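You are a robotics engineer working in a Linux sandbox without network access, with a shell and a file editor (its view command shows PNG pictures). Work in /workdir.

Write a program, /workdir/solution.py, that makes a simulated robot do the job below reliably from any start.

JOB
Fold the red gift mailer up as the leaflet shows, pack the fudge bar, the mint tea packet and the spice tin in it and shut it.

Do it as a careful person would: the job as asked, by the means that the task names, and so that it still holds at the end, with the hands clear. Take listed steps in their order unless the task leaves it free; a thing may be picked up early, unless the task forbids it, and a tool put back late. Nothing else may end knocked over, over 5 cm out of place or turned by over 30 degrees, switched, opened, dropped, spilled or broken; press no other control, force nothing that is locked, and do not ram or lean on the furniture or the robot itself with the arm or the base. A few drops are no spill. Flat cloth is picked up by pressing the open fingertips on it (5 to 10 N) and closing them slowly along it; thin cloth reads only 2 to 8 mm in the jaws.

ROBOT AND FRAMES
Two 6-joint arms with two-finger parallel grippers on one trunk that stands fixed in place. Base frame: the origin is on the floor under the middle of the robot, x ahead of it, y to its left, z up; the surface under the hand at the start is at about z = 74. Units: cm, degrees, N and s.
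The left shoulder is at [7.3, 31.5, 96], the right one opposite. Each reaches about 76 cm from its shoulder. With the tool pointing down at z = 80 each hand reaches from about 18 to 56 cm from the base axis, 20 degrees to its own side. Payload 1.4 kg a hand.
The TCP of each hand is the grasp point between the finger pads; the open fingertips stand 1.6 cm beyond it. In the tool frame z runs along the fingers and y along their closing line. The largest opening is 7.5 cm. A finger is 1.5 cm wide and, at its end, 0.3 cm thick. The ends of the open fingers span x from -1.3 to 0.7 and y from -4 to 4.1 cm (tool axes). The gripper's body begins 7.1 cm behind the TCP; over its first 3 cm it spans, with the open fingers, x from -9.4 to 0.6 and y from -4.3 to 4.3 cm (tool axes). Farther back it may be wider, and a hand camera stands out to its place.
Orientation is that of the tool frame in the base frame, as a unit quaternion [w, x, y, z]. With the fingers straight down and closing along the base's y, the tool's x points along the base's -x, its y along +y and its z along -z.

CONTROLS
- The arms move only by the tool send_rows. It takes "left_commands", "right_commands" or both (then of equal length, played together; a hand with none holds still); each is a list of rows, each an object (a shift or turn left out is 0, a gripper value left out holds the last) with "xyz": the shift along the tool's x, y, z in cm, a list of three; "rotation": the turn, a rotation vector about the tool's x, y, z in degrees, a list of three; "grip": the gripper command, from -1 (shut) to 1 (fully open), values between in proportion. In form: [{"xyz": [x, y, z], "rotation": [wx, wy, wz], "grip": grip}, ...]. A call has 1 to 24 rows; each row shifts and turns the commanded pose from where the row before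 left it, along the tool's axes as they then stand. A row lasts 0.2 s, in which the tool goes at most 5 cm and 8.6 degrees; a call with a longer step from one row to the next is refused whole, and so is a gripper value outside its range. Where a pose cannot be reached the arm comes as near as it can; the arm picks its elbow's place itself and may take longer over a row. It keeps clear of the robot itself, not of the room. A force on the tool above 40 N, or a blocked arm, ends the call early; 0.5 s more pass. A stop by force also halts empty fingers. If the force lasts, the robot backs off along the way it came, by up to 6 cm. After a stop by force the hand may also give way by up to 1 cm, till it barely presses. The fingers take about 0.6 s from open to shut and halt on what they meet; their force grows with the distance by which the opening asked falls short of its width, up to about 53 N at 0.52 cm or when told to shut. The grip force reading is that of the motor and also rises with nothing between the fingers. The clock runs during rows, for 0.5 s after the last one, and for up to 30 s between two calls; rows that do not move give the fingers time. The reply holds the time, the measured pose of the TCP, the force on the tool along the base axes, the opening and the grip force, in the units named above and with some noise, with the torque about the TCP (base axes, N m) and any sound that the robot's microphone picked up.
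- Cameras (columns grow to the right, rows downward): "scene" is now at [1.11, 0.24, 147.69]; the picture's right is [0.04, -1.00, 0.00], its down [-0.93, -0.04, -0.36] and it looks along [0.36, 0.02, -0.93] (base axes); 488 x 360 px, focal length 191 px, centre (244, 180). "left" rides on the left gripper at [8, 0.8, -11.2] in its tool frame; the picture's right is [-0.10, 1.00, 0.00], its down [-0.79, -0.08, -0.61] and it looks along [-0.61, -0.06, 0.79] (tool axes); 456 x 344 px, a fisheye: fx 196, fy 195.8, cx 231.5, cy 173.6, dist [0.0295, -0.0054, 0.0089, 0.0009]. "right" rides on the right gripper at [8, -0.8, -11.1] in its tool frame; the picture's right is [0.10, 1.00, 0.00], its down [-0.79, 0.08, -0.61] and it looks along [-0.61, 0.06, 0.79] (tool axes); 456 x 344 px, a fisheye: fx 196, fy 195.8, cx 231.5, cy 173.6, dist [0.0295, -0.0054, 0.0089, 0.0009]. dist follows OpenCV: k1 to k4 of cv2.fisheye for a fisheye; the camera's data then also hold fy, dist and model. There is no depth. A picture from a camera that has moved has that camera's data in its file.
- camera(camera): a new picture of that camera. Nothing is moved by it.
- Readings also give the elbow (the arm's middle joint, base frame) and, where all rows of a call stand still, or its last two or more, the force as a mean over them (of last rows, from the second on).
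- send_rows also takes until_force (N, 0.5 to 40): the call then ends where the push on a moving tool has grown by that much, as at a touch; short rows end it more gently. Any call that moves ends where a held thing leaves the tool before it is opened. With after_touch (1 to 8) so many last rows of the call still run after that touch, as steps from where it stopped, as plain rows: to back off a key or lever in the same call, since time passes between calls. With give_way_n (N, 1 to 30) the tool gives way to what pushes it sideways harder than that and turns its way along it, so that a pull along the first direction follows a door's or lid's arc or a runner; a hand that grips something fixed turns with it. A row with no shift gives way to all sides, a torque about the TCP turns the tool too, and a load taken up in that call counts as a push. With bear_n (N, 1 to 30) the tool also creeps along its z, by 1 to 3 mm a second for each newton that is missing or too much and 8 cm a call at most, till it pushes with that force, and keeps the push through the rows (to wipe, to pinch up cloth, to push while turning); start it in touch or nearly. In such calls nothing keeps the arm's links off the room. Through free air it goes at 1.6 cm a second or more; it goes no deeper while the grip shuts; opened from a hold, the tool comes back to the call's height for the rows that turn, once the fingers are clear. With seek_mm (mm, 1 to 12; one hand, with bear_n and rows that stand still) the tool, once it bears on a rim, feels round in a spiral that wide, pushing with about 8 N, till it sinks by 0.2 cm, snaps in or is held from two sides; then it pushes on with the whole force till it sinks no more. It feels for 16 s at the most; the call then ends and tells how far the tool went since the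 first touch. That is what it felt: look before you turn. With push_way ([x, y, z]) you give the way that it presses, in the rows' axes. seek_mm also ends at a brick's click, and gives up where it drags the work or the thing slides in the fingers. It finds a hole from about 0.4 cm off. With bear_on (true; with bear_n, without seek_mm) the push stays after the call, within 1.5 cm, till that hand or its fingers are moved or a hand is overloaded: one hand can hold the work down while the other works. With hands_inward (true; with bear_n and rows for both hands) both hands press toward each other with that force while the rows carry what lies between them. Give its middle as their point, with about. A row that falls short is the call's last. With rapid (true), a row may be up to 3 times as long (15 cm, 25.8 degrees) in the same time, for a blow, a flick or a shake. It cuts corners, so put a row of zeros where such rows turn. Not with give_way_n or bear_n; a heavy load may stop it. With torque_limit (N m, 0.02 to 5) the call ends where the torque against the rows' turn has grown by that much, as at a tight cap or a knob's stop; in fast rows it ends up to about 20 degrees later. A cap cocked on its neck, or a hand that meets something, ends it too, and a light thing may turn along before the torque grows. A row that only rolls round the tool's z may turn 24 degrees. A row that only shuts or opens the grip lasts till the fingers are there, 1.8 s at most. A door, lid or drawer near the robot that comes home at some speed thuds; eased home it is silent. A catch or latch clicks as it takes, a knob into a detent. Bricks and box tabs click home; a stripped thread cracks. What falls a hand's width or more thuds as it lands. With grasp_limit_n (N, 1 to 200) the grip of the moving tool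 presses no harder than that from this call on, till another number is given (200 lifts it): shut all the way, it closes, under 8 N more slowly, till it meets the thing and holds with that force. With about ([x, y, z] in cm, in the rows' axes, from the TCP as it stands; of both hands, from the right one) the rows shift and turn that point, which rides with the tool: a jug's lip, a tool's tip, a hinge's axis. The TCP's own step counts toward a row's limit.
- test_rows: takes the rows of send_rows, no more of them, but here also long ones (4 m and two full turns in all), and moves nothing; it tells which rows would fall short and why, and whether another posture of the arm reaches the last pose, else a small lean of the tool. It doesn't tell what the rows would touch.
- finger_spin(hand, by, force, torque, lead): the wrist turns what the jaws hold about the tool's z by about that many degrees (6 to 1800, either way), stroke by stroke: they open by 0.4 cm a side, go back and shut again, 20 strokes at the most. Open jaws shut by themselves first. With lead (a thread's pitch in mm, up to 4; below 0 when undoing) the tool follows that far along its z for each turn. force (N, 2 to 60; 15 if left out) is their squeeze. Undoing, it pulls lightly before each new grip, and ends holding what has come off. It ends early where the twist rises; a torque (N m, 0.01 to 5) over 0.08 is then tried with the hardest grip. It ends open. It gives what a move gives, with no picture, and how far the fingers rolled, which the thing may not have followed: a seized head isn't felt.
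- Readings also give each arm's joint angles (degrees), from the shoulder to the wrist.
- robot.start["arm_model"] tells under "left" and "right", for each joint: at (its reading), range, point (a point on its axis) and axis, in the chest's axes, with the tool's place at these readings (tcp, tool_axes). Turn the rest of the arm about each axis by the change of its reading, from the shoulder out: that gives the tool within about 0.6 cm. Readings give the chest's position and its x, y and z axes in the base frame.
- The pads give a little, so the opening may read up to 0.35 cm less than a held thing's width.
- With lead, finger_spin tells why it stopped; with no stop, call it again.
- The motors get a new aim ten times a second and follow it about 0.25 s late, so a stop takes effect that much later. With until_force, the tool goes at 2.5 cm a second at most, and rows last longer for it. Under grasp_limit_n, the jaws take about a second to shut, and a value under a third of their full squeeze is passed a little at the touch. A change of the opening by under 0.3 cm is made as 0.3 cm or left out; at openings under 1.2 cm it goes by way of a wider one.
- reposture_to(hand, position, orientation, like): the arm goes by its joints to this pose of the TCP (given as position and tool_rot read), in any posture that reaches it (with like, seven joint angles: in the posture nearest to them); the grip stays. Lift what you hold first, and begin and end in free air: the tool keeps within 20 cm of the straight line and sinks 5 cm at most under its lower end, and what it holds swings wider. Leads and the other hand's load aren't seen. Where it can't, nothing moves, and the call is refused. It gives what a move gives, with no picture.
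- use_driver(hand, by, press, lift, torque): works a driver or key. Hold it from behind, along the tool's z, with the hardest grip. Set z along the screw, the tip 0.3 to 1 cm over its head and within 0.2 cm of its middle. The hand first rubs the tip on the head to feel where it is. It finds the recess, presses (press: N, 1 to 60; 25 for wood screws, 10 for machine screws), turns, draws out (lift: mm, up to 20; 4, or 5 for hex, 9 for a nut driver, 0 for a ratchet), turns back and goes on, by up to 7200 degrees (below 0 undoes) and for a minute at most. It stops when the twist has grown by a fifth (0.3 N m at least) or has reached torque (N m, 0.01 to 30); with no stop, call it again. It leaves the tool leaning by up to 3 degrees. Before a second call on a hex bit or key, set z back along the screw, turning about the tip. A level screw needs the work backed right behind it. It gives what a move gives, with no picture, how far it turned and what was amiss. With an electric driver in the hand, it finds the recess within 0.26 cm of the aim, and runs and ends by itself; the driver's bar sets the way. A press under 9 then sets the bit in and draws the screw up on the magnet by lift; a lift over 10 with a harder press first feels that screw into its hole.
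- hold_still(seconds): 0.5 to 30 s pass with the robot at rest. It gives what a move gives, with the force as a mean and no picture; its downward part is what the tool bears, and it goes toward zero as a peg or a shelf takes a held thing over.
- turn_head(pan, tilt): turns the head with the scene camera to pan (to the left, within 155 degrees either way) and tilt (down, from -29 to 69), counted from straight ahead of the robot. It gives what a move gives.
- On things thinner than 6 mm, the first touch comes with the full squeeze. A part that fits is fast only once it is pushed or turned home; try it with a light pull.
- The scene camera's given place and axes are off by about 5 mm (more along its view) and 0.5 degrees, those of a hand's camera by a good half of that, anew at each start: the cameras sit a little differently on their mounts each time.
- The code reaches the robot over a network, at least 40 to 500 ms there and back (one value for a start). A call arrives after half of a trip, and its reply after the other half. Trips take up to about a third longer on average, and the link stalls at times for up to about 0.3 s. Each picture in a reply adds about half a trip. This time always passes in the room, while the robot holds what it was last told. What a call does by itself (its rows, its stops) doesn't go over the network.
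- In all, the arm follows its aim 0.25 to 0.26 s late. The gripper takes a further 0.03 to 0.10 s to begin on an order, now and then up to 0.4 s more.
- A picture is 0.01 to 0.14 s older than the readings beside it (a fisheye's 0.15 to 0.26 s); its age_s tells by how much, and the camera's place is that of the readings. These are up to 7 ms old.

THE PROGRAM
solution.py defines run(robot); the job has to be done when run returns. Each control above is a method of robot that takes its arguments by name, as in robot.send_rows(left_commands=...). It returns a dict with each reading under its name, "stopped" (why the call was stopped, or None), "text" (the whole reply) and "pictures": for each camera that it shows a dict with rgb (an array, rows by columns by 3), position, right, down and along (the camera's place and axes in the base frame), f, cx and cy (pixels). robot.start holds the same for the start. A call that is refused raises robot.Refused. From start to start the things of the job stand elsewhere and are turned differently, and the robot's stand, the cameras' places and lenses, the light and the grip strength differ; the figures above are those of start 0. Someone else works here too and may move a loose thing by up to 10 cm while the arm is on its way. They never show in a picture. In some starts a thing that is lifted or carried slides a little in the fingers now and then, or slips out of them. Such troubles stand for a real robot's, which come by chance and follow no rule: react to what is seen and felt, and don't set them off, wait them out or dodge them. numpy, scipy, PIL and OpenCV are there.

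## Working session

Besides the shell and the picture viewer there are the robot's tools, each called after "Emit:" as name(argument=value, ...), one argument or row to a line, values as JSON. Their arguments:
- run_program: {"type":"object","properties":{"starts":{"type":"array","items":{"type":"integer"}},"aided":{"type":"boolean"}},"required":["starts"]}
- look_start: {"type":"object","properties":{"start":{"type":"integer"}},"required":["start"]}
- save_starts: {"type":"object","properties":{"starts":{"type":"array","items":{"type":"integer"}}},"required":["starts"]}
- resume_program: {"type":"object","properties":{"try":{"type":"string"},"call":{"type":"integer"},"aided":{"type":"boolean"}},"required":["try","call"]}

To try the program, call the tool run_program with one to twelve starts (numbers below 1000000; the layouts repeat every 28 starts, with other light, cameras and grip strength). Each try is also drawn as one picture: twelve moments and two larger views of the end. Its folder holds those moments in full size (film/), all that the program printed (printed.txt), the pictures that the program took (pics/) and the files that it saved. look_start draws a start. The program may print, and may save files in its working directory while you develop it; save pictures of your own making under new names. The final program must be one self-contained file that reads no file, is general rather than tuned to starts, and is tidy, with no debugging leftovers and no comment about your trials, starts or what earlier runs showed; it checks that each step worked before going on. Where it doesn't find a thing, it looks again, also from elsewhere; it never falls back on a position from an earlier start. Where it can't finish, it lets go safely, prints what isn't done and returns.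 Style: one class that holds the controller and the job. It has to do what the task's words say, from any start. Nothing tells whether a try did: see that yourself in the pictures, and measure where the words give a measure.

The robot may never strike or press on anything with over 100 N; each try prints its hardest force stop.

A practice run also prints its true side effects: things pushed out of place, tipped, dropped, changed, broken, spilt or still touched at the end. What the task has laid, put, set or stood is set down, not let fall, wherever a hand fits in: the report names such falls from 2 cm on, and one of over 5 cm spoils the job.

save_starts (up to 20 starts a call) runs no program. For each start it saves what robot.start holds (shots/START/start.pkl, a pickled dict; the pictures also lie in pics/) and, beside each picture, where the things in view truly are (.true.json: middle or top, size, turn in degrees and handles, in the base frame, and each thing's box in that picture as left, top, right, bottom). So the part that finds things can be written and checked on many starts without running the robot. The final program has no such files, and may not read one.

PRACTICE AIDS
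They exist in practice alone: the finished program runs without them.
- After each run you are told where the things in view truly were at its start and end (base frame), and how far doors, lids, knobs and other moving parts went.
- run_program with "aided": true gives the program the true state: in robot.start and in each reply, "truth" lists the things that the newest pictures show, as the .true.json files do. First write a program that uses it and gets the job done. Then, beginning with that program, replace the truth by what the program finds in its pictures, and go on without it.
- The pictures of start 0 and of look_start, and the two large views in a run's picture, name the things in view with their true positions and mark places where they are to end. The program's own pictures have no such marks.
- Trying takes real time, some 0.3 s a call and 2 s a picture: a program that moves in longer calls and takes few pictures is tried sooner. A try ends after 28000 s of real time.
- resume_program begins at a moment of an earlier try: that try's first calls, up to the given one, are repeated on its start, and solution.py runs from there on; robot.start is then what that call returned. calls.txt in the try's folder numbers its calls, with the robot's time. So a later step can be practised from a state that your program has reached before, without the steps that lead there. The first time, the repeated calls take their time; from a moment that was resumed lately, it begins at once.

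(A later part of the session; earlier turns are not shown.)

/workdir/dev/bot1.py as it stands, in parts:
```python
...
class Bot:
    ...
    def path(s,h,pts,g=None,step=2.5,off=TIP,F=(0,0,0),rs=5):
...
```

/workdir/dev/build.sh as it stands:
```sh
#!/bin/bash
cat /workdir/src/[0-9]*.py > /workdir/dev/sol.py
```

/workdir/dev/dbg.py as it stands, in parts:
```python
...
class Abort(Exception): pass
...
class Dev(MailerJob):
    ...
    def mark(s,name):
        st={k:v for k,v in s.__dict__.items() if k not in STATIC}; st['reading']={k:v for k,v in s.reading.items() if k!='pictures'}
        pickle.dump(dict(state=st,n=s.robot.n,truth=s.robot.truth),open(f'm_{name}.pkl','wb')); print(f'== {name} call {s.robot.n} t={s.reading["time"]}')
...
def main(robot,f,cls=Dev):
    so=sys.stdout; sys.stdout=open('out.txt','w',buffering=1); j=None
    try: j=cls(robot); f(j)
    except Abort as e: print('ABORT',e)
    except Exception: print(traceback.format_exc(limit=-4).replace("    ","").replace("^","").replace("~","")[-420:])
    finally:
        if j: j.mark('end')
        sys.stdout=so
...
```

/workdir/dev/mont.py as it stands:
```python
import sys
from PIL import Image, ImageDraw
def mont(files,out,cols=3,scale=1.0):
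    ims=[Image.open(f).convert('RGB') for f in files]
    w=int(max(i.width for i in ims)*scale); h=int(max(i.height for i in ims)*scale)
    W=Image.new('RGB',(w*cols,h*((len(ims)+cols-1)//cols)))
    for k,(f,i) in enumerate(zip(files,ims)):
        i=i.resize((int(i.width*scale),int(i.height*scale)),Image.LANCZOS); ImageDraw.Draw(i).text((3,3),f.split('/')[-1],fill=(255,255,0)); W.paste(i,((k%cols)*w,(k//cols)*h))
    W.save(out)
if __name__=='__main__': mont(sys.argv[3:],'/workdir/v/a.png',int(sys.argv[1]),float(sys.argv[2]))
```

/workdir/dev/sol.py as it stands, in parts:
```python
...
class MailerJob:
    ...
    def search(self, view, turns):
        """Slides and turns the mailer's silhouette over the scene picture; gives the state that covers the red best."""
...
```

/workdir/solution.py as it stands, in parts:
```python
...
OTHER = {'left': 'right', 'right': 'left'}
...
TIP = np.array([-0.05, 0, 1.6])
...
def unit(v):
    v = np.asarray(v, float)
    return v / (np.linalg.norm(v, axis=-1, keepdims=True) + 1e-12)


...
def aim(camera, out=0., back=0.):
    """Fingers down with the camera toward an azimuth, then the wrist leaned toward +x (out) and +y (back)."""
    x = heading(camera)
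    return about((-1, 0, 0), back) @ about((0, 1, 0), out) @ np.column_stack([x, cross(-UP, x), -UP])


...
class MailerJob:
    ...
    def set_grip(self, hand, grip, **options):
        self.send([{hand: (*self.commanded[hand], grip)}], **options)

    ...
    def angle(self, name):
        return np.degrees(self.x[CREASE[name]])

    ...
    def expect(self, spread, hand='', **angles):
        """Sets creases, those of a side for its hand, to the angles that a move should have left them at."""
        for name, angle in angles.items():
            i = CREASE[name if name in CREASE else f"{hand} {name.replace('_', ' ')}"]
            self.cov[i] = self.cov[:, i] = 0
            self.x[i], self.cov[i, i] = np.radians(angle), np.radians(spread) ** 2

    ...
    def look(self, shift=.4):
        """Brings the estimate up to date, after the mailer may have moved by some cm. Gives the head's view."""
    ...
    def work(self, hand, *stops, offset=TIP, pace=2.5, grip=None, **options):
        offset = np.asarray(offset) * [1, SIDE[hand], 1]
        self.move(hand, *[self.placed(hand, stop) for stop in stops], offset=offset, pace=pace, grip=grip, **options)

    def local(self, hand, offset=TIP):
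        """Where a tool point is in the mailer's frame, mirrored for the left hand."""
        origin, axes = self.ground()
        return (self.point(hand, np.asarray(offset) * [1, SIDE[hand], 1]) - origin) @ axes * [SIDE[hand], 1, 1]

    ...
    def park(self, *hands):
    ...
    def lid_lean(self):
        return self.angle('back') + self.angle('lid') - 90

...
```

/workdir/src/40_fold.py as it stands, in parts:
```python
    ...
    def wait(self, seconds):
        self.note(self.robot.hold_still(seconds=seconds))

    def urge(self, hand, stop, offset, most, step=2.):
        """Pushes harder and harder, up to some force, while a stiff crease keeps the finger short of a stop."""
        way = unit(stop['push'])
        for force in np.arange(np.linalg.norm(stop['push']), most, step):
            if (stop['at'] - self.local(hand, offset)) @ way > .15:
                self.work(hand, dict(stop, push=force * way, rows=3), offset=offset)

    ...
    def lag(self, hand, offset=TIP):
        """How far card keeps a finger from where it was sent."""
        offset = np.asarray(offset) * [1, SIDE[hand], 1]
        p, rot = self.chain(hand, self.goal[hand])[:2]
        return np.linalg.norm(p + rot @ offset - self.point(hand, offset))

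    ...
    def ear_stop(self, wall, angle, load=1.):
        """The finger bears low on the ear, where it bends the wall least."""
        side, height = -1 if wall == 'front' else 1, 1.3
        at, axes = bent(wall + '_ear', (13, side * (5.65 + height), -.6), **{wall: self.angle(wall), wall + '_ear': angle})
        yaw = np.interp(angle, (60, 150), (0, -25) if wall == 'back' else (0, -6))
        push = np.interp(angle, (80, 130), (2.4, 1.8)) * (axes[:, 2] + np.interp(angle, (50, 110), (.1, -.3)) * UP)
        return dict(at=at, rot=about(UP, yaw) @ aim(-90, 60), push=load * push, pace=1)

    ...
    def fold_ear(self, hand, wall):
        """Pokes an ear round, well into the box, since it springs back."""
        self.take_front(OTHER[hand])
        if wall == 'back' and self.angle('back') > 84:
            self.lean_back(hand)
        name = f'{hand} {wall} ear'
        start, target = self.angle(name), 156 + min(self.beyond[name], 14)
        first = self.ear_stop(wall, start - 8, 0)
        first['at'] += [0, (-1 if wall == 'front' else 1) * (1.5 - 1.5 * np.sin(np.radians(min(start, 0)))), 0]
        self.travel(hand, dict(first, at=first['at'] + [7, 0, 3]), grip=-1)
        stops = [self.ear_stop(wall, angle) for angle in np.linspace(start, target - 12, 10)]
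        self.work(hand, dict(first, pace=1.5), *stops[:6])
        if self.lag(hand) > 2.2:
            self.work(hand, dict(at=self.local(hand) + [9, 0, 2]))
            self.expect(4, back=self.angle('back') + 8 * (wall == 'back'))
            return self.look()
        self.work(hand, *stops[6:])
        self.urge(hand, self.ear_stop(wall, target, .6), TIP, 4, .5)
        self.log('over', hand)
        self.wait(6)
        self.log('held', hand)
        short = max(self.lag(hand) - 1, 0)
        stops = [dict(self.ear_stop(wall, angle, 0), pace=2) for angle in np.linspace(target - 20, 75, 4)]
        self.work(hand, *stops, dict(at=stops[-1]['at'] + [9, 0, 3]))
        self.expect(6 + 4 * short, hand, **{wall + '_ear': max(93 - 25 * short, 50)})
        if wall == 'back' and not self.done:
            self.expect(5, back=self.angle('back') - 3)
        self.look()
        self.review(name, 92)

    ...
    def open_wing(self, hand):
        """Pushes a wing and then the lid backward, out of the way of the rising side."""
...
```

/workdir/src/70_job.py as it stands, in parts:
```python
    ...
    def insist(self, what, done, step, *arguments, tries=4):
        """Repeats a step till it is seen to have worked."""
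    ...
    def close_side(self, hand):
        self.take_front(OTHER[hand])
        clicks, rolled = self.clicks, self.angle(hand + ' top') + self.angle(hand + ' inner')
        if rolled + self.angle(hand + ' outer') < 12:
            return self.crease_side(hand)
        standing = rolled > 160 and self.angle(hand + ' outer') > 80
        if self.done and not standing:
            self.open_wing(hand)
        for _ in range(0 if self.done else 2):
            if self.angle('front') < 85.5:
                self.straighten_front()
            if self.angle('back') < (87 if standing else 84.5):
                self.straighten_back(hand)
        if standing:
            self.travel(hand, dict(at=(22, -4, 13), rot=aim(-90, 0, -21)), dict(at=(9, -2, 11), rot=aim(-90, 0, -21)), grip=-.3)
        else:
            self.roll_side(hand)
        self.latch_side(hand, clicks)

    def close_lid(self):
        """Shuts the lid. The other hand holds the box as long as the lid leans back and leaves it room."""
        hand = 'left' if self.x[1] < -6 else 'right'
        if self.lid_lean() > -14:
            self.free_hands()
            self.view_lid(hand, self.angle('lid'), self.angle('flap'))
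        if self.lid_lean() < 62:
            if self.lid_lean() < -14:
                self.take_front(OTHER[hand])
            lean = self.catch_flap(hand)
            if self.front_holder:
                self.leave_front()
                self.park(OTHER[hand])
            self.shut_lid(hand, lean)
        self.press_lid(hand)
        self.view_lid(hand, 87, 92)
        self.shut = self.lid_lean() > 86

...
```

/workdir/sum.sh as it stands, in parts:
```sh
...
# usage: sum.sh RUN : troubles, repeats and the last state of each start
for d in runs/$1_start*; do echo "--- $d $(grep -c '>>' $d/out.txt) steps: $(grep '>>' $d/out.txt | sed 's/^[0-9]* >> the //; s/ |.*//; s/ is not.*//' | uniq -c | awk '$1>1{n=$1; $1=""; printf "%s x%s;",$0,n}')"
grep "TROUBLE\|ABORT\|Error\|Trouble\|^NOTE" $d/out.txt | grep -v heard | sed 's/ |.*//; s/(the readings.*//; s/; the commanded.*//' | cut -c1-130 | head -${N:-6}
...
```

```bash
cd /workdir; for s in 56 57 58 63 64; do grep -h " squeezed \| pinch \| drawn \|L latch_side" runs/101_start$s/out.txt | sed 's/ | [0-9.,-]* -[0-9]* t[0-9]*/ |/; s/ lid=[-0-9?]*//; s/ flap=[-0-9?]*//; s/ [lr]w=[-0-9?]*//g' | cut -c1-170; echo; done; cat res.sh last.sh; cat dev/exp.py; sed -n 60,125p dev/dbg.py
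```

```text
328 squeezed 0.86 d 8.6,-1.3,1.1 at 8.3,-1.2,1.2 F -4,2,-1 | front=87 back=86 lbe=-33 rfe=90 rbe=90 ro=90 rt=70 ri=110
332 pinch 5 17.5 d 8.8,-1.3,3.6 at 8.4,-1.2,3.9 F -1,-1,-0 | front=87 back=86 lbe=-33? rfe=89 rbe=89 ro=90 rt=71 ri=109
336 drawn 24 0.91 18.4 d 8.8,-1.3,3.6 at 8.3,-1.8,3.3 F -1,-1,19 | front=87 back=86 lbe=-33? rfe=89 rbe=89 ro=90 rt=80 ri=100
343 L latch_side<close_side [] | front=87 back=88 lbe=-33 rfe=89 rbe=90? ro=90 rt=80 ri=99
414 squeezed 0.86 d -8.6,-1.3,1.1 at -8.6,-1.4,1.2 F 5,3,0 | front=91 back=88 lfe=90 lbe=90 lo=90 lt=69 li=111 rfe=90? rbe=90 ro=90 rt=80 ri=99
418 pinch 5 9.4 d -8.8,-1.3,3.6 at -8.7,-1.2,3.6 F -0,-1,-0 | front=91 back=89 lfe=90 lbe=89 lo=90 lt=73 li=107 rfe=90? rbe=90 ro=90 rt=80 ri=99
424 drawn 32 0.86 33.1 d -8.8,-1.3,3.6 at -9.2,-2.1,2.8 F 1,0,25 | front=91 back=89 lfe=89 lbe=89 lo=90 lt=74 li=106 rfe=90? rbe=90 ro=90 rt=80 ri=99
429 pinch 5 18.7 d -8.8,-1.3,3.6 at -8.7,-1.0,4.1 F -3,-5,2 | front=91 back=89 lfe=90 lbe=90 lo=90 lt=78 li=102 rfe=90? rbe=90 ro=90 rt=80 ri=99
432 drawn 20 0.91 18.4 d -8.8,-1.3,3.6 at -8.9,-1.4,3.7 F -0,-0,21 | front=91 back=89 lfe=90 lbe=90 lo=90 lt=80 li=100 rfe=90? rbe=90 ro=90 rt=80 ri=99
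439 L latch_side<close_side [-0.4,-0.1,-1.1] | front=91 back=89 lfe=90 lbe=90? lo=90 lt=80 li=99 rfe=90? rbe=89 ro=90 rt=80 ri=99

328 squeezed 0.9 d -8.6,-1.3,1.1 at -8.6,-1.4,1.2 F 5,4,-0 | front=87 back=86 lfe=90 lbe=90 lo=90 lt=72 li=108 rbe=-33
332 pinch 5 17.2 d -8.8,-1.3,3.6 at -8.7,-1.4,3.8 F 2,1,1 | front=87 back=86 lfe=89 lbe=89 lo=90 lt=79 li=101 rbe=-33
335 drawn 20 0.9 17.2 d -8.8,-1.3,3.6 at -8.7,-1.8,3.4 F -0,-1,17 | front=87 back=86 lfe=89 lbe=89 lo=90 lt=80 li=100 rbe=-33
342 L latch_side<close_side [-0.3,0.3,0.1] | front=87 back=88 lfe=89 lbe=90? lo=90 lt=80 li=99 rbe=-33
414 squeezed 0.86 d 8.6,-1.3,1.1 at 8.5,-1.2,1.3 F -5,4,-1 | front=91 back=88 lfe=90? lbe=90 lo=90 lt=80 li=99 rfe=90 rbe=90 ro=90 rt=69 ri=111
418 pinch 5 32.8 d 8.8,-1.3,3.6 at 8.6,-1.2,4.1 F -1,0,-1 | front=91 back=88 lfe=90? lbe=90 lo=90 lt=80 li=99 rfe=90 rbe=90 ro=90 rt=69 ri=110
424 drawn 32 0.86 32.8 d 8.8,-1.3,3.6 at 8.9,-2.2,3.0 F -3,1,26 | front=91 back=88 lfe=90? lbe=90 lo=90 lt=80 li=99 rfe=90 rbe=90 ro=90 rt=70 ri=110
429 pinch 5 16.0 d 8.8,-1.3,3.6 at 8.6,-1.2,3.6 F 1,-4,1 | front=91 back=88 lfe=90? lbe=90 lo=90 lt=80 li=99 rfe=90 rbe=90 ro=90 rt=72 ri=108
433 drawn 24 0.9 16.9 d 8.8,-1.3,3.6 at 8.7,-1.9,2.9 F -1,-1,21 | front=91 back=89 lfe=90? lbe=90 lo=90 lt=80 li=99 rfe=89 rbe=90 ro=90 rt=80 ri=100
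440 L latch_side<close_side [-0.5,0.1,0.5] | front=91 back=89 lfe=90? lbe=90 lo=90 lt=80 li=99 rfe=90 rbe=90? ro=90 rt=80 ri=99

349 squeezed 0.86 d 8.6,-1.3,1.1 at 8.6,-1.0,1.3 F -5,3,1 | front=86 back=86 lbe=-31? rfe=90 rbe=90 ro=90 rt=69 ri=111
353 pinch 5 20.2 d 8.8,-1.3,3.6 at 8.7,-1.0,3.6 F -1,0,-0 | front=85 back=86 lbe=-31? rfe=90 rbe=90 ro=90 rt=68 ri=112
358 drawn 28 0.9 20.6 d 8.8,-1.3,3.6 at 9.0,-1.6,3.0 F -2,-1,23 | front=85 back=86 lbe=-31? rfe=89 rbe=90 ro=90 rt=81 ri=100
365 L latch_side<close_side [-0.3,0.3,0.3 lbe-4] | front=86 back=88 lbe=-31 rfe=89 rbe=90? ro=90 rt=81 ri=99
437 squeezed 0.86 d -8.6,-1.3,1.1 at -8.6,-1.0,1.3 F 4,5,-2 | front=91 back=88 lfe=90 lbe=90 lo=90 lt=69 li=111 rfe=90? rbe=89 ro=90 rt=81 ri=99
441 pinch 5 7.9 d -8.8,-1.3,3.6 at -8.6,-1.1,4.0 F 0,0,-0 | front=91 back=89 lfe=90 lbe=90 lo=90 lt=72 li=108 rfe=90? rbe=90 ro=90 rt=81 ri=99
444 drawn 20 0.95 9.0 d -8.8,-1.3,3.6 at -8.7,-1.7,2.9 F 1,2,12 | front=91 back=89 lfe=90 lbe=90 lo=90 lt=81 li=100 rfe=90? rbe=90 ro=90 rt=81 ri=99
451 L latch_side<close_side [-0.3,0.5,-0.2] | front=91 back=89 lfe=90 lbe=90? lo=90 lt=81 li=99 rfe=90? rbe=90 ro=90 rt=81 ri=99

337 squeezed 0.87 d 8.6,-1.3,1.1 at 8.4,-1.1,1.0 F -5,2,-1 | front=87 back=89 lbe=-34? rfe=90 rbe=90 ro=90 rt=69 ri=111
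341 pinch 5 18.4 d 8.8,-1.3,3.6 at 8.5,-1.3,3.6 F -2,0,-0 | front=87 back=87 lbe=-34? rfe=90 rbe=89 ro=90 rt=72 ri=108
345 drawn 24 0.92 19.9 d 8.8,-1.3,3.6 at 8.6,-1.9,3.1 F -1,-0,20 | front=87 back=87 lbe=-34? rfe=90 rbe=89 ro=90 rt=80 ri=100
352 L latch_side<close_side [lbe-4] | front=87 back=88 lbe=-34 rfe=90 rbe=90? ro=90 rt=80 ri=99
424 squeezed 0.87 d -8.6,-1.3,1.1 at -8.6,-0.9,1.2 F 5,4,-2 | front=91 back=88 lfe=90 lbe=90 lo=90 lt=72 li=108 rfe=90? rbe=90 ro=90 rt=80 ri=99
428 pinch 5 20.1 d -8.8,-1.3,3.6 at -8.6,-0.9,4.0 F 1,-2,0 | front=91 back=88 lfe=90 lbe=90 lo=90 lt=79 li=101 rfe=90? rbe=90 ro=90 rt=81 ri=99
432 drawn 24 0.92 20.7 d -8.8,-1.3,3.6 at -8.7,-1.6,3.5 F 1,1,20 | front=91 back=89 lfe=90 lbe=90 lo=90 lt=80 li=100 rfe=90? rbe=90 ro=90 rt=81 ri=99
439 L latch_side<close_side [] | front=91 back=89 lfe=90 lbe=90? lo=90 lt=80 li=99 rfe=90? rbe=89 ro=90 rt=81 ri=99

379 squeezed 0.88 d 8.6,-1.3,1.1 at 8.7,-1.1,1.4 F -3,4,-1 | front=86 back=86 lbe=-33 rfe=90 rbe=90 ro=90 rt=68 ri=112
383 pinch 5 3.2 d 8.8,-1.3,3.6 at 8.5,-1.0,3.8 F -1,-1,1 | front=86 back=86 lbe=-33? rfe=89 rbe=89 ro=89 rt=76 ri=96
388 drawn 28 1.63 5.8 d 8.8,-1.3,3.6 at 8.7,-2.4,1.4 F -4,4,8 | front=86 back=86 lbe=-33 rfe=89 rbe=89 ro=90 rt=72 ri=102
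394 pinch 8 5.7 d 8.8,-1.3,3.6 at 8.9,-1.4,3.8 F -2,-0,0 | front=87 back=86 lbe=-33? rfe=90 rbe=90 ro=90 rt=79 ri=101
395 drawn 8 0.97 6.2 d 8.8,-1.3,3.6 at 8.9,-1.5,3.7 F -3,3,6 | front=87 back=86 lbe=-33? rfe=90 rbe=90 ro=90 rt=80 ri=101
402 L latch_side<close_side [] | front=87 back=88 lbe=-33 rfe=90 rbe=90? ro=90 rt=80 ri=100
476 squeezed 0.86 d -8.6,-1.3,1.1 at -8.6,-1.2,1.3 F 5,3,-1 | front=91 back=88 lfe=90 lbe=90 lo=90 lt=69 li=111 rfe=90? rbe=90 ro=90 rt=80 ri=100
480 pinch 5 9.0 d -8.8,-1.3,3.6 at -8.7,-1.3,3.9 F 1,1,0 | front=91 back=88 lfe=90 lbe=90 lo=90 lt=72 li=108 rfe=90? rbe=90 ro=90 rt=80 ri=100
483 drawn 20 0.95 6.2 d -8.8,-1.3,3.6 at -8.7,-2.2,2.3 F 4,3,9 | front=91 back=89 lfe=89 lbe=90 lo=90 lt=81 li=99 rfe=90? rbe=89 ro=90 rt=80 ri=100
490 L latch_side<close_side [-0.4,0.2,-0.1] | front=91 back=89 lfe=90 lbe=90? lo=90 lt=81 li=98 rfe=90? rbe=89 ro=90 rt=80 ri=100

#!/bin/bash
# usage: res.sh run mark : add a state for resume_program
python3 -c "
import pickle; d=pickle.load(open('/workdir/runs/$1/m_$2.pkl','rb')); d['name']='$1_$2'; pickle.dump(d,open('/workdir/dev/resume/$1_$2.pkl','wb')); print('$1 call',d['n'],d['state']['reading']['time'])"
#!/bin/bash
# usage: [G=regex] [R=runprefix] last.sh [cols scale [glob]] : prints out.txt of all runs of the newest call
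n=${R:-$(ls /workdir/runs | tail -1 | cut -c1-3)}
for d in /workdir/runs/${n}*; do cd $d; echo "# $(basename $d)"; grep -E "${G:-.}" out.txt > /tmp/o.txt; python3 /workdir/dev/brief.py /tmp/o.txt | cut -c1-${W:-220} | tail -${T:-200}; grep -A30 Traceback printed.txt; done
[ -n "$1" ] && python3 /workdir/dev/mont.py $1 $2 ${3:-p[0-9]*.png}
exit 0
from dbg import *
def trial(j,h,tag,*a,**k):
    try: return trial1(j,h,tag,*a,**k)
    except Trouble as e: print(tag,e)
def trial1(j,h,tag,e,n,rot,off,N,names,grip=1,top=1.6,lead=1.2,step=.3,press=1):
    e=np.array([*e,0.]); n=np.array([*n,0.]); off=np.array(off); T=j.robot.truth
    j.travel(h,dict(at=e+lead*n+[0,0,4],rot=rot),offset=off,grip=grip)
    j.work(h,dict(at=e+lead*n+[0,0,1]),dict(at=e+lead*n+[0,0,-.4],pace=.5),offset=off); z0=j.local(h,off)[2]
    j.work(h,dict(at=e+[0,0,z0-.15]),dict(push=-N*n+[0,0,-2]),dict(push=-N*n+[0,0,-press],rows=3),dict(push=-N*n+[0,0,-1.5]),offset=off,pace=.4); p=j.local(h,off); out=f'{tag} z0 {z0:.2f} edge {(p-e)@n:.2f} z {p[2]:.2f}:'
    for z in np.arange(step,top+.01,step):
        j.work(h,dict(at=p+[0,0,z],push=-N*n),offset=off); q=j.local(h,off)
        out+=f' [{(q-p)@n:.1f} {q[2]-p[2]:.1f} '+'/'.join('%.0f'%T[k]['now'] for k in names)+']'
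        if (q-p)@n<-1.2: break
    j.work(h,dict(at=q+[0,0,.3]),dict(at=e+2*n+[0,0,q[2]+.5]),dict(at=e+2*n+[0,0,4]),offset=off)
    print(out,'rest','/'.join('%.0f'%T[k]['now'] for k in names),T['box']['centre'],T['box']['yaw']); return sum(T[k]['now'] for k in names)
        rec=dict(views=[slim(v) for v in views],x=s.x.copy(),cov=s.cov.copy(),shift=shift,tag=sys._getframe(3).f_code.co_name+'<'+sys._getframe(4).f_code.co_name,pinned=list(s.pinned),done=set(s.done),arms=s.arms); drift=dict(s.drift)
        if not hasattr(s,'bias'): s.bias=np.zeros(3)
        MailerJob.update(s,views,shift); est=s.x.copy(); out=''
        if 'box' in s.robot.truth:
            s.tx=est.copy(); t=s.true_state(s.n0); t[22:]=rec['x'][22:]; t[[0,1,5]]+=s.bias; rec['true']=t; rec['stale']=set(s.stale); out=errors(est,t,s.stale)
            if s.cheat:
                for k in s.stale: t[CREASE[k]]=rec['x'][CREASE[k]]
                if np.hypot(*t[3:5])<.03: t[2:5]=0
                s.x=t.copy(); s.drift=drift; c=s.cov; s.cov=rec['cov']*0; s.cov[22:,22:]=rec['cov'][22:,22:]; s.cov[:22,:22]=np.diag(np.minimum(np.diag(c)[:22],[.04]*3+[1e-4]*3+[1e-3]*16))
        pickle.dump(rec,open(f'l{s.robot.n:03d}.pkl','wb')); s.show(f"L {rec['tag']} [{out}]",since=s.n0)
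    def calibrate(s):
        MailerJob.calibrate(s)
        if 'box' in s.robot.truth:
            s.tx=s.x.copy(); x=s.true_state(s.robot.n-1); s.bias=s.x[[0,1,5]]-x[[0,1,5]]; s.bias[2]=(s.bias[2]+np.pi)%(2*np.pi)-np.pi; print('bias',s.bias*[1,1,57.3],'edge',s.edge,'place',s.blank_place)
    def insist(s,what,done,step,*a,**k):
        def step2(*a):
            s.mark(f'{s.robot.n:03d}'); s.tries=getattr(s,'tries',{}); k=what+str([s.angle(n)>v for n,v in (('front',10),('back',6),('back',22),('left inner',12),('right inner',12))]); s.tries[k]=s.tries.get(k,0)+1
            if s.tries[k]>s.patience: raise Abort(what)
            step(*a)
        if s.until and s.until in what: raise Abort('until')
        MailerJob.insist(s,what,done,step2,*a,**k)
    until=None; patience=3; trace=()
    def work(s,hand,*stops,offset=TIP,**k):
        if sys._getframe(1).f_code.co_name not in s.trace: return MailerJob.work(s,hand,*stops,offset=offset,**k)
        for st in stops:
            MailerJob.work(s,hand,st,offset=offset,**k); offset=st.get('pad',offset); s.log(' . '+','.join('%.1f'%a for a in st.get('push',(0,0,0))),hand,offset)
    def align(s,goal):
        MailerJob.align(s,goal); s.mark(f'{s.robot.n:03d}')
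    def log(s,tag='',hand=None,offset=TIP): s.show(tag,hand,np.asarray(offset)*[1,SIDE[hand] if hand else 1,1])
    def peek(s,*cams):
        for c in cams: s.shoot(c)
    def true_state(s,since=None):
        from scipy.optimize import least_squares
        T={k:t for k,t in s.robot.truth.items() if t['n']>=(since or s.robot.n)}; T['box']=s.robot.truth['box']; x=getattr(s,'tx',s.x).copy(); t=T['box']; x[:2]=t['centre'][:2]; x[5]=np.radians(t['yaw']); x[2:5]=0
        for k in CREASE:
            if k in T and 'now' in T[k]: x[CREASE[k]]=np.radians(T[k]['now'])
        def res(d):
            y=x.copy(); y[:22]+=d; R,S,_=s.unfold(y); o=[d[:6]*[1,1,.1,1,1,10],[d[CREASE[k]]*(100 if k in T else .05) for k in CREASE]]
            for i,n in enumerate(NAMES):
                k='box' if i==0 else n
                if k in T:
                    P=np.array(PANELS[n][3]); o.append(R[i]@np.r_[(P.min(0)+P.max(0))/2,.15]+S[i]-T[k]['centre'])
            return np.concatenate(o)
        x[:22]+=least_squares(res,np.zeros(22),loss='soft_l1',f_scale=.2,max_nfev=15).x; s.tx=x; kids={k:[n for i,n in enumerate(NAMES) if s.moved_by[i,NAMES.index(k)]] for k in CREASE}
        s.stale={k for k in CREASE if not any(n in T for n in kids[k])}; return x
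    def show(s,tag='',hand=None,offset=TIP,since=None):
        T=s.robot.truth; t=T.get('box'); f=lambda v:','.join('%.1f'%a for a in v); o,B=s.frame(); out=f'{s.robot.n} {tag}'
        if hand:
            p,R=s.chain(hand,s.goal[hand])[:2]; out+=f" d {f((p+R@offset-o)@B)} at {f((s.point(hand,offset)-o)@B)} F {','.join('%.0f'%a for a in np.array(s.reading[hand+'_wrist_force'])@B)}"
        if t: x=np.degrees(s.true_state(since)); out+=f" | {f(t['centre'])} {t['yaw']:.0f} t{t['tilt']} "+' '.join(f"{SHORT[k]}={x[CREASE[k]]:.0f}{'?' if k in s.stale else ''}" for k in CREASE if abs(x[CREASE[k]])>1.5)
        print(out)
    def items(s):
        o,B=s.ground(); print('  items',' | '.join(f"{n[:3]} {np.round(s.robot.truth[n]['centre'],1).tolist()} box {np.round((s.robot.truth[n]['centre']-o)@B,1).tolist()} {s.robot.truth[n]['yaw']:.0f} t{s.robot.truth[n]['tilt']}{'' if s.robot.truth[n]['n']==s.robot.n else '?'}" for n in TREATS if n in s.robot.truth))
def main(robot,f,cls=Dev):
    so=sys.stdout; sys.stdout=open('out.txt','w',buffering=1); j=None
    try: j=cls(robot); f(j)
    except Abort as e: print('ABORT',e)
    except Exception: print(traceback.format_exc(limit=-4).replace("    ","").replace("^","").replace("~","")[-420:])
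    finally:
        if j: j.mark('end')
        sys.stdout=so
def offline(start=0):
    class R: pass
    r=R(); r.start=pickle.load(open(f'/workdir/shots/{start}/start.pkl','rb')); return MailerJob(r)
def loadview(j,f):
    d=pickle.load(open(f,'rb')); j.x=d['x']; j.cov=d['cov']; return j.develop(d['view']),d
```

```bash
cd /workdir; python3 - <<'E'
import glob,re,numpy as np
rows=[]
for d in sorted(glob.glob('runs/09[0-9]_start*')+glob.glob('runs/10*_start*')+glob.glob('runs/08[0-9]_start*')):
    try: L=open(d+'/out.txt').read().split('\n')
    except: continue
    for i,l in enumerate(L):
        m=re.match(r'\d+ drawn (\d+) ([\d.]+) ([\d.]+) d (\S+) at (\S+) F (\S+)',l)
        if m:
            p=[x for x in L[:i] if ' pinch ' in x][-1]; pm=re.search(r'pinch (\d+) ([\d.]+)',p)
            if not pm: continue
            h='l' if m[4].startswith('-') else 'r'
            g=lambda k,s: int((re.search(r' '+k+r'=(-?\d+)',s) or [0,'0'])[1])
            rows.append((float(m[3]),int(pm[1]),float(pm[2]),int(m[1]),float(m[2]),eval(m[5])[2],eval(m[6])[2],g(h+'t',p),g(h+'t',l),g('front',l),g('back',l),d[5:]+h))
rows.sort()
print(len(rows))
for lo,hi in ((0,5),(5,8),(8,11),(11,15),(15,19),(19,23),(23,28),(28,60)):
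    R=[r for r in rows if lo<=r[0]<hi and '76' not in r[-1]]
    ok=[r for r in R if r[8]>=79]
    print(lo,hi,len(R),'ok',len(ok),'pull',sorted(r[6] for r in ok),'| fails',[(r[1],r[4],r[5],r[6],r[7],r[8],r[-1]) for r in R if r[8]<79][:7])
for a in sorted({r[1] for r in rows}): print(a,[r[0] for r in rows if r[1]==a])
E
sed -n 1,60p dev/dbg.py; cat dev/stub.py; ls dev/resume | tail -3
```

```text
152
0 5 3 ok 1 pull [10] | fails [(5, 1.13, 1.2, 7, 69, 69, '094_start9l'), (5, 1.15, 1.4, 7, 69, 69, '100_start52l')]
5 8 24 ok 15 pull [0, 6, 8, 8, 8, 8, 8, 9, 9, 9, 9, 10, 11, 11, 12] | fails [(5, 0.93, 1.9, 8, 69, 71, '098_start25l'), (5, 1.19, 0.3, 9, 74, 69, '091_start22r'), (5, 1.63, 1.4, 8, 76, 72, '101_start64r'), (5, 1.18, 2.0, 10, 69, 70, '094_start12l'), (5, 0.93, 1.2, 8, 69, 74, '098_start25l'), (8, 0.93, 1.2, 8, 69, 72, '098_start25l'), (8, 1.15, 1.8, 12, 69, 69, '091_start6l')]
8 11 12 ok 6 pull [0, 11, 12, 12, 13, 13] | fails [(5, 1.24, 2.0, 10, 69, 69, '094_start16l'), (5, 1.55, 1.9, 13, 75, 73, '091_start6l'), (5, 0.93, 0.4, 8, 70, 71, '098_start14r'), (8, 0.93, 2.0, 12, 69, 71, '098_start25l'), (8, 1.34, 1.8, 15, 71, 71, '094_start12l'), (11, 0.93, 1.7, 12, 68, 71, '098_start25l')]
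11 15 2 ok 0 pull [] | fails [(11, 0.93, 1.9, 14, 69, 71, '098_start25l'), (8, 0.91, 1.6, 7, 69, 69, '094_start9l')]
15 19 26 ok 24 pull [0, 0, 0, 0, 1, 17, 18, 18, 19, 19, 20, 20, 21, 21, 21, 21, 21, 21, 22, 23, 23, 23, 24, 24] | fails [(5, 0.89, 0.5, 7, 69, 71, '098_start20l'), (5, 0.93, 0.5, 8, 70, 72, '091_start13r')]
19 23 56 ok 55 pull [-1, 0, 0, 0, 0, 0, 0, 0, 0, 1, 17, 17, 17, 18, 19, 19, 19, 20, 20, 20, 20, 20, 20, 21, 21, 21, 21, 22, 22, 22, 22, 22, 22, 22, 23, 23, 23, 23, 23, 23, 23, 23, 23, 23, 23, 24, 24, 24, 24, 24, 25, 25, 25, 25, 25] | fails [(5, 0.89, 2.8, 24, 71, 76, '098_start24l')]
23 28 7 ok 3 pull [22, 24, 25] | fails [(5, 0.9, 2.7, 25, 70, 70, '098_start25l'), (8, 0.9, 2.8, 25, 73, 75, '098_start14r'), (8, 0.9, 2.8, 25, 75, 75, '098_start25l'), (11, 0.89, 2.9, 25, 70, 71, '091_start6l')]
28 60 7 ok 1 pull [14] | fails [(5, 0.86, 3.0, 26, 69, 70, '101_start57r'), (5, 0.86, 2.8, 25, 73, 74, '101_start56l'), (8, 0.86, 2.7, 24, 69, 70, '094_start9l'), (11, 0.87, 2.9, 25, 70, 73, '094_start12l'), (5, 0.86, 2.7, 24, 68, 68, '091_start22r'), (5, 0.86, 3.2, 28, 68, 68, '098_start21l')]
5 [4.2, 4.6, 4.8, 5.0, 5.3, 5.4, 5.7, 5.8, 6.0, 6.1, 6.1, 6.2, 6.2, 6.2, 6.2, 6.3, 6.5, 7.2, 7.3, 7.5, 7.5, 7.6, 7.7, 7.8, 7.8, 8.1, 8.4, 8.5, 8.5, 8.8, 9.0, 9.0, 9.1, 9.6, 16.0, 16.9, 17.1, 17.2, 17.3, 17.4, 17.5, 17.6, 17.9, 17.9, 18.0, 18.2, 18.3, 18.3, 18.4, 18.4, 18.5, 18.5, 18.5, 18.6, 18.6, 18.6, 18.7, 18.7, 18.7, 18.8, 19.1, 19.1, 19.2, 19.3, 19.3, 19.4, 19.6, 19.6, 19.6, 19.7, 19.7, 19.7, 19.7, 19.8, 19.9, 19.9, 20.0, 20.1, 20.1, 20.1, 20.2, 20.2, 20.2, 20.3, 20.3, 20.3, 20.4, 20.4, 20.4, 20.5, 20.5, 20.5, 20.6, 20.6, 20.6, 20.6, 20.7, 20.7, 20.7, 20.8, 20.8, 20.9, 21.0, 21.0, 21.1, 21.2, 21.5, 21.6, 21.7, 21.7, 21.8, 21.8, 22.3, 22.6, 24.4, 24.9, 26.3, 32.8, 33.1,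 36.5, 37.0, 41.9, 44.2, 47.8]
8 [6.2, 6.6, 6.9, 7.6, 8.5, 9.2, 9.6, 10.2, 10.5, 11.3, 11.5, 12.1, 20.3, 22.2, 23.6, 24.7, 24.9, 25.1, 28.8, 32.2, 33.6, 34.6]
11 [10.6, 11.3, 14.0, 25.2, 34.6, 35.5]
import sys,os,pickle,glob,time,copy,traceback,importlib
import sol
from sol import *
from PIL import Image
np.set_printoptions(precision=2,suppress=True,linewidth=200)
TN={'front wall':'front','back wall':'back','lid':'lid','tuck flap':'flap'}
for h in HANDS: TN.update({f'{h} front ear':f'{h} front ear',f'{h} back ear':f'{h} back ear',f'{h} lid wing':f'{h} wing',f'{h} outer wall':f'{h} outer',f'{h} wall top':f'{h} top',f'{h} inner wall':f'{h} inner'})
SHORT={n:''.join(w[0] for w in n.split()) if ' ' in n else n for n in NAMES}
STATIC=('robot','panel_map','edge_points','edge_normals','edge_panels','moved_by')
def overlay(j,view,x=None,scale=2):
    x=j.x if x is None else x
    im=cv2.resize(view['rgb'],None,fx=scale,fy=scale,interpolation=cv2.INTER_CUBIC)
    pts,pan,px,n,sil=j.visible_edges(view,x,*j.unfold(x)[:2])
    for p,s in zip(px,sil): cv2.circle(im,tuple(int(v) for v in (p+.5)*scale),1,(0,255,0) if s else (0,255,255),-1)
    cs,_=cv2.findContours(cv2.resize(view['clear'],None,fx=scale,fy=scale),cv2.RETR_LIST,cv2.CHAIN_APPROX_SIMPLE); cv2.drawContours(im,cs,-1,(60,60,255),1)
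    return im
def slim(v): return {k:(w.copy() if k=='error' else w) for k,w in v.items() if k not in('light','red','redness','clear','warm','yellow')}
def errors(e,t,stale=(),lim=4):
    d=e-t; d[5]=(d[5]+np.pi)%(2*np.pi)-np.pi; o=[]
    if np.hypot(*d[:2])>.35 or abs(d[5])>.025: o.append(f'{d[0]:.1f},{d[1]:.1f},{np.degrees(d[5]):.1f}')
    if np.hypot(*d[3:5])>.06: o.append(f'tip{np.degrees(np.hypot(*d[3:5])):.0f}')
    return ' '.join(o+[f'{SHORT[k]}{np.degrees(d[i]):+.0f}' for k,i in CREASE.items() if abs(d[i])>np.radians(lim) and k not in stale])
class Abort(Exception): pass
class Spy:
    def __init__(s,robot): s.r=robot; s.start=robot.start; s.Refused=robot.Refused; s.n=0; s.job=None; s.truth={}; s.marks=[]; s.see(robot.start)
    def see(s,r):
        for t in r.get('truth') or []:
            n=t['name'].replace('red gift mailer','').strip() or 'box'; s.truth[TN.get(n,n)]=dict(t,n=s.n)
    def __getattr__(s,k):
        f=getattr(s.r,k)
        def g(**kw):
            r=f(**kw); s.n+=1; s.see(r); s.last=r
            for key in r:
                if not key.startswith(('left_','right_','chest','head','text','truth','time','stopped','pictures','taken')) and 'allow a turn' not in key and 'stops so far' not in key: print('NOTE',s.n,key,str(r[key])[:200])
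            for l in r['text'].split(chr(10)):
                if any(w in l.lower() for w in ('click','sound','thud','heard','crack','snap')): print('SOUND',s.n,l[:160])
            if r.get("stopped"): print("STOP",s.n,r["stopped"][:60],r["left_wrist_force"],r["right_wrist_force"])
            return r
        return g
class Dev(MailerJob):
    def __init__(s,robot):
        spy=Spy(robot)
        if robot.start.get('time',1)>0.01 or 'arm_model' not in robot.start:
            src=min((pickle.load(open(f,'rb')) for f in glob.glob('/workdir/dev/resume/*.pkl')),key=lambda d:abs(d['state']['reading']['time']-robot.start['time'])+np.abs(np.array(robot.start.get('right_position',0))-d['state']['reading']['right_position']).max()); s.src=src.get('name'); s.pinned={}; s.clearance=0; s.treats={}; s.unsettled=set(); s.__dict__.update(src['state']); s.tries={}; s.trace=(); s.until=None; s.patience=3; s.cheat=False; spy.n=src['n']; spy.truth=src['truth']; spy.see(robot.start); s.robot=spy; s.build_model()
            if 'left_position' in robot.start: assert np.abs(np.array(robot.start['right_position'])-s.reading['right_position']).max()<1.5,'wrong resume state'
        else: MailerJob.__init__(s,spy)
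    def mark(s,name):
        st={k:v for k,v in s.__dict__.items() if k not in STATIC}; st['reading']={k:v for k,v in s.reading.items() if k!='pictures'}
        pickle.dump(dict(state=st,n=s.robot.n,truth=s.robot.truth),open(f'm_{name}.pkl','wb')); print(f'== {name} call {s.robot.n} t={s.reading["time"]}')
    def shoot(s,c):
        v=MailerJob.shoot(s,c); n=f'p{s.robot.n:03d}_{c}'; v['n']=s.robot.n
        if not s.inlook: pickle.dump(dict(view=slim(v),x=s.x.copy(),cov=s.cov.copy(),truth=copy.deepcopy(s.robot.truth),n=s.robot.n),open(n+'.pkl','wb')); Image.fromarray(v['rgb']).save(n+'.png')
        return v
    inlook=False; cheat=False
    def look(s,shift=.4):
        s.inlook=True; s.n0=s.robot.n
        try: return MailerJob.look(s,shift)
        finally: s.inlook=False
    def update(s,views,shift):
        rec=dict(views=[slim(v) for v in views],x=s.x.copy(),cov=s.cov.copy(),shift=shift,tag=sys._getframe(3).f_code.co_name+'<'+sys._getframe(4).f_code.co_name,pinned=list(s.pinned),done=set(s.done),arms=s.arms); drift=dict(s.drift)
import sys; sys.path.insert(0,'/workdir/dev')
from exp import *
def job(j): j.do_job()
def run(robot): main(robot,job)
094_start12_443.pkl
094_start14_476.pkl
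094_start17_514.pkl
```

```bash
cd /workdir; python3 - <<'E'
import sys; sys.path.insert(0,'/workdir/dev'); from ed import *
sub('src/40_fold.py',"""        self.urge(hand, self.ear_stop(wall, target, .6), TIP, 4, .5)
""","""        last = self.ear_stop(wall, target, .6)
        self.urge(hand, last, TIP, 4, .5)
""","""        short = max(self.lag(hand) - 1, 0)
""","""        short = max((last['at'] - self.local(hand))[:2] @ unit(last['push'][:2]) - .2, 0)
""","max(93 - 25 * short, 50)","max(93 - 50 * short, 65)")
sub('src/70_job.py',"""        if self.done and not standing:
            self.open_wing(hand)
""","""        jammed = rolled < 60 and self.angle(hand + ' outer') > 20
        if not standing and (self.done or jammed or self.lid_lean() > 4):
            self.open_wing(hand)
""","""                self.park(OTHER[hand])
            self.shut_lid""","""                self.park(OTHER[hand])
            else:
                self.expect(6, lid=lean + 90 - self.angle('back'), flap=114)
                self.look(1.5)
            self.shut_lid""")
E
bash dev/build.sh; ./res.sh 101_start76 222; ./res.sh 101_start80 384
cat > dev/stub3.py <<'E'
import sys; sys.path.insert(0,'/workdir/dev')
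from exp import *
class X(Dev):
    def latch_side(s,hand,clicks):
        grasp = dict(at=(8.8, -1.3, 3.6), rot=aim(-90, 0, -21))
        rd=lambda: f"{s.reading[hand + '_gripper_width']}/{s.reading[hand + '_finger_force']}"
        s.set_grip(hand,-.45); s.work(hand,dict(grasp,pace=1.5))
        for k in range(3):
            for w in (.75,.68,.6):
                s.set_grip(hand,-.45,grasp_limit_n=200); s.set_grip(hand,w/3.75-1); a=rd(); s.wait(1); print('pos',w,a,rd())
            for lim in (14,18):
                s.set_grip(hand,-.45); s.set_grip(hand,-1,grasp_limit_n=lim); a=rd(); s.wait(1); print('lim',lim,a,rd())
            s.set_grip(hand,-.45); s.set_grip(hand,-1,grasp_limit_n=9); s.wait(1); a=rd(); s.set_grip(hand,-1,grasp_limit_n=18); b=rd(); s.wait(1); print('two',a,b,rd())
            s.set_grip(hand,-.45); s.set_grip(hand,-1,grasp_limit_n=30); s.wait(1); a=rd(); s.set_grip(hand,-1,grasp_limit_n=18); b=rd(); s.wait(1); print('down',a,b,rd())
        s.mark('grip'); raise Abort('grip')
def job(j):
    j.patience=5; j.shut=False
    if '76' in j.src: j.trace=('fold_ear',)
    h='right'
    for wall in ('back','front'): j.insist(f'the {h} {wall} ear is not in', lambda: j.angle(f'{h} {wall} ear') > 82, j.fold_ear, h, wall); j.trace=()
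    j.insist(f'the {h} side is not latched', lambda: h in j.done, j.close_side, h, tries=6)
def run(robot): main(robot,job,X)
E
cp dev/stub3.py solution.py
```

```text
101_start76 call 222 398.3
101_start80 call 384 735.2
```

Emit:
resume_program(
  try="101_start76",
  call=222,
  aided=true,
)

```text
start 76: the program ran to its end; ended at 840 s after 294 calls; force stops 1, the hardest at 40 N; side effects: treats front is still touched; treats right side is still touched; treats right inner is still touched; picture: runs/102_start76/film.png
truly, at the start (base frame, cm): red gift mailer middle [38.2, 6.9, 74.1], turned -80.0 degrees; fudge bar middle [50.4, 51.1, 74.9], turned -28.0 degrees; red gift mailer inside top [38.6, 7.0, 74.3], turned -80.0 degrees; mint tea packet middle [41.6, 39.3, 74.9], turned 45.0 degrees; spice tin middle [49.2, -27.5, 74.9], turned 59.0 degrees; red gift mailer right front ear middle [31.2, -6.0, 74.1], turned to -0.0 degrees (shut 90.0, open 0.0); red gift mailer front wall middle [29.1, 5.3, 74.1], turned to -0.0 degrees (shut 90.0, open 0.0); red gift mailer right outer wall middle [40.5, -5.9, 74.1], turned to -0.0 degrees (shut 90.0, open 0.0); red gift mailer right wall top middle [41.1, -9.8, 74.1], turned to 0.0 degrees (shut 90.0, open 0.0); red gift mailer right inner wall middle [41.8, -13.7, 74.1], turned to 0.0 degrees (shut 90.0, open 0.0); red gift mailer left front ear middle [27.2, 16.7, 74.1], turned to -0.0 degrees (shut 90.0, open 0.0); red gift mailer right back ear middle [49.2, -2.9, 74.1], turned to 0.0 degrees (shut 90.0, open 0.0); red gift mailer back wall middle [47.4, 8.5, 74.1], turned to -0.0 degrees (shut 90.0, open 0.0); red gift mailer left outer wall middle [36.0, 19.7, 74.1],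 turned to -0.0 degrees (shut 90.0, open 0.0); red gift mailer left inner wall middle [34.7, 27.5, 74.1], turned to 0.0 degrees (shut 90.0, open 0.0); red gift mailer left wall top middle [35.3, 23.6, 74.1], turned to 0.0 degrees (shut 90.0, open 0.0)
truly, at the end (base frame, cm): red gift mailer middle [38.5, -0.1, 74.2], turned -91.0 degrees; red gift mailer inside top [38.9, -0.1, 74.3], turned -91.0 degrees; mint tea packet middle [41.1, 42.7, 74.9], turned 22.0 degrees; spice tin middle [54.2, -37.1, 74.9], turned 50.0 degrees; red gift mailer right front ear middle [35.1, -9.1, 77.8], turned to 89.5 degrees (shut 90.0, open 0.0); red gift mailer right inner wall middle [38.4, -8.8, 78.0], turned to 99.4 degrees (shut 90.0, open 0.0); red gift mailer right outer wall middle [38.4, -9.5, 77.8], turned to 89.7 degrees (shut 90.0, open 0.0); red gift mailer right wall top middle [38.4, -9.2, 81.5], turned to 80.9 degrees (shut 90.0, open 0.0); red gift mailer front wall middle [32.7, -0.1, 77.8], turned to 87.5 degrees (shut 90.0, open 0.0); red gift mailer right back ear middle [41.6, -9.2, 77.8], turned to 89.5 degrees (shut 90.0, open 0.0); red gift mailer left front ear middle [32.8, 11.4, 77.7], turned to -0.7 degrees (shut 90.0, open 0.0); red gift mailer right lid wing middle [44.0, -11.1, 86.9], turned to -1.4 degrees (shut 90.0, open 0.0); red gift mailer left outer wall middle [38.6, 12.9, 74.2], turned to 0.2 degrees (shut 90.0, open 0.0); red gift mailer back wall middle [44.2, -0.2, 77.8], turned to 88.0 degrees (shut 90.0, open 0.0); red gift mailer lid middle [44.1, -0.2, 87.0], turned to 4.5 degrees (shut 90.0, open 0.0); red gift mailer left wall top middle [38.7, 16.8, 74.2], turned to -0.0 degrees (shut 90.0, open 0.0)
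truly, parts that move: red gift mailer right front ear turns from 90 (shut) to 0 (open) degrees: -0 at the start, -9.2 to 158.1 on the way, 89.5 at the end; red gift mailer front wall turns from 90 (shut) to 0 (open) degrees: -0 at the start, -0 to 139.6 on the way, 87.5 at the end; red gift mailer right outer wall turns from 90 (shut) to 0 (open) degrees: -0 at the start, -1.7 to 90.4 on the way, 89.7 at the end; red gift mailer right wall top turns from 90 (shut) to 0 (open) degrees: 0 at the start, -8.1 to 95.6 on the way, 80.9 at the end; red gift mailer right inner wall turns from 90 (shut) to 0 (open) degrees: 0 at the start, -3 to 109.4 on the way, 99.4 at the end; red gift mailer left front ear turns from 90 (shut) to 0 (open) degrees: -0 at the start, -9.2 to 0.1 on the way, -0.7 at the end; red gift mailer right back ear turns from 90 (shut) to 0 (open) degrees: 0 at the start, -44 to 160.2 on the way, 89.5 at the end; red gift mailer back wall turns from 90 (shut) to 0 (open) degrees: -0 at the start, -0 to 161.8 on the way, 88 at the end
```

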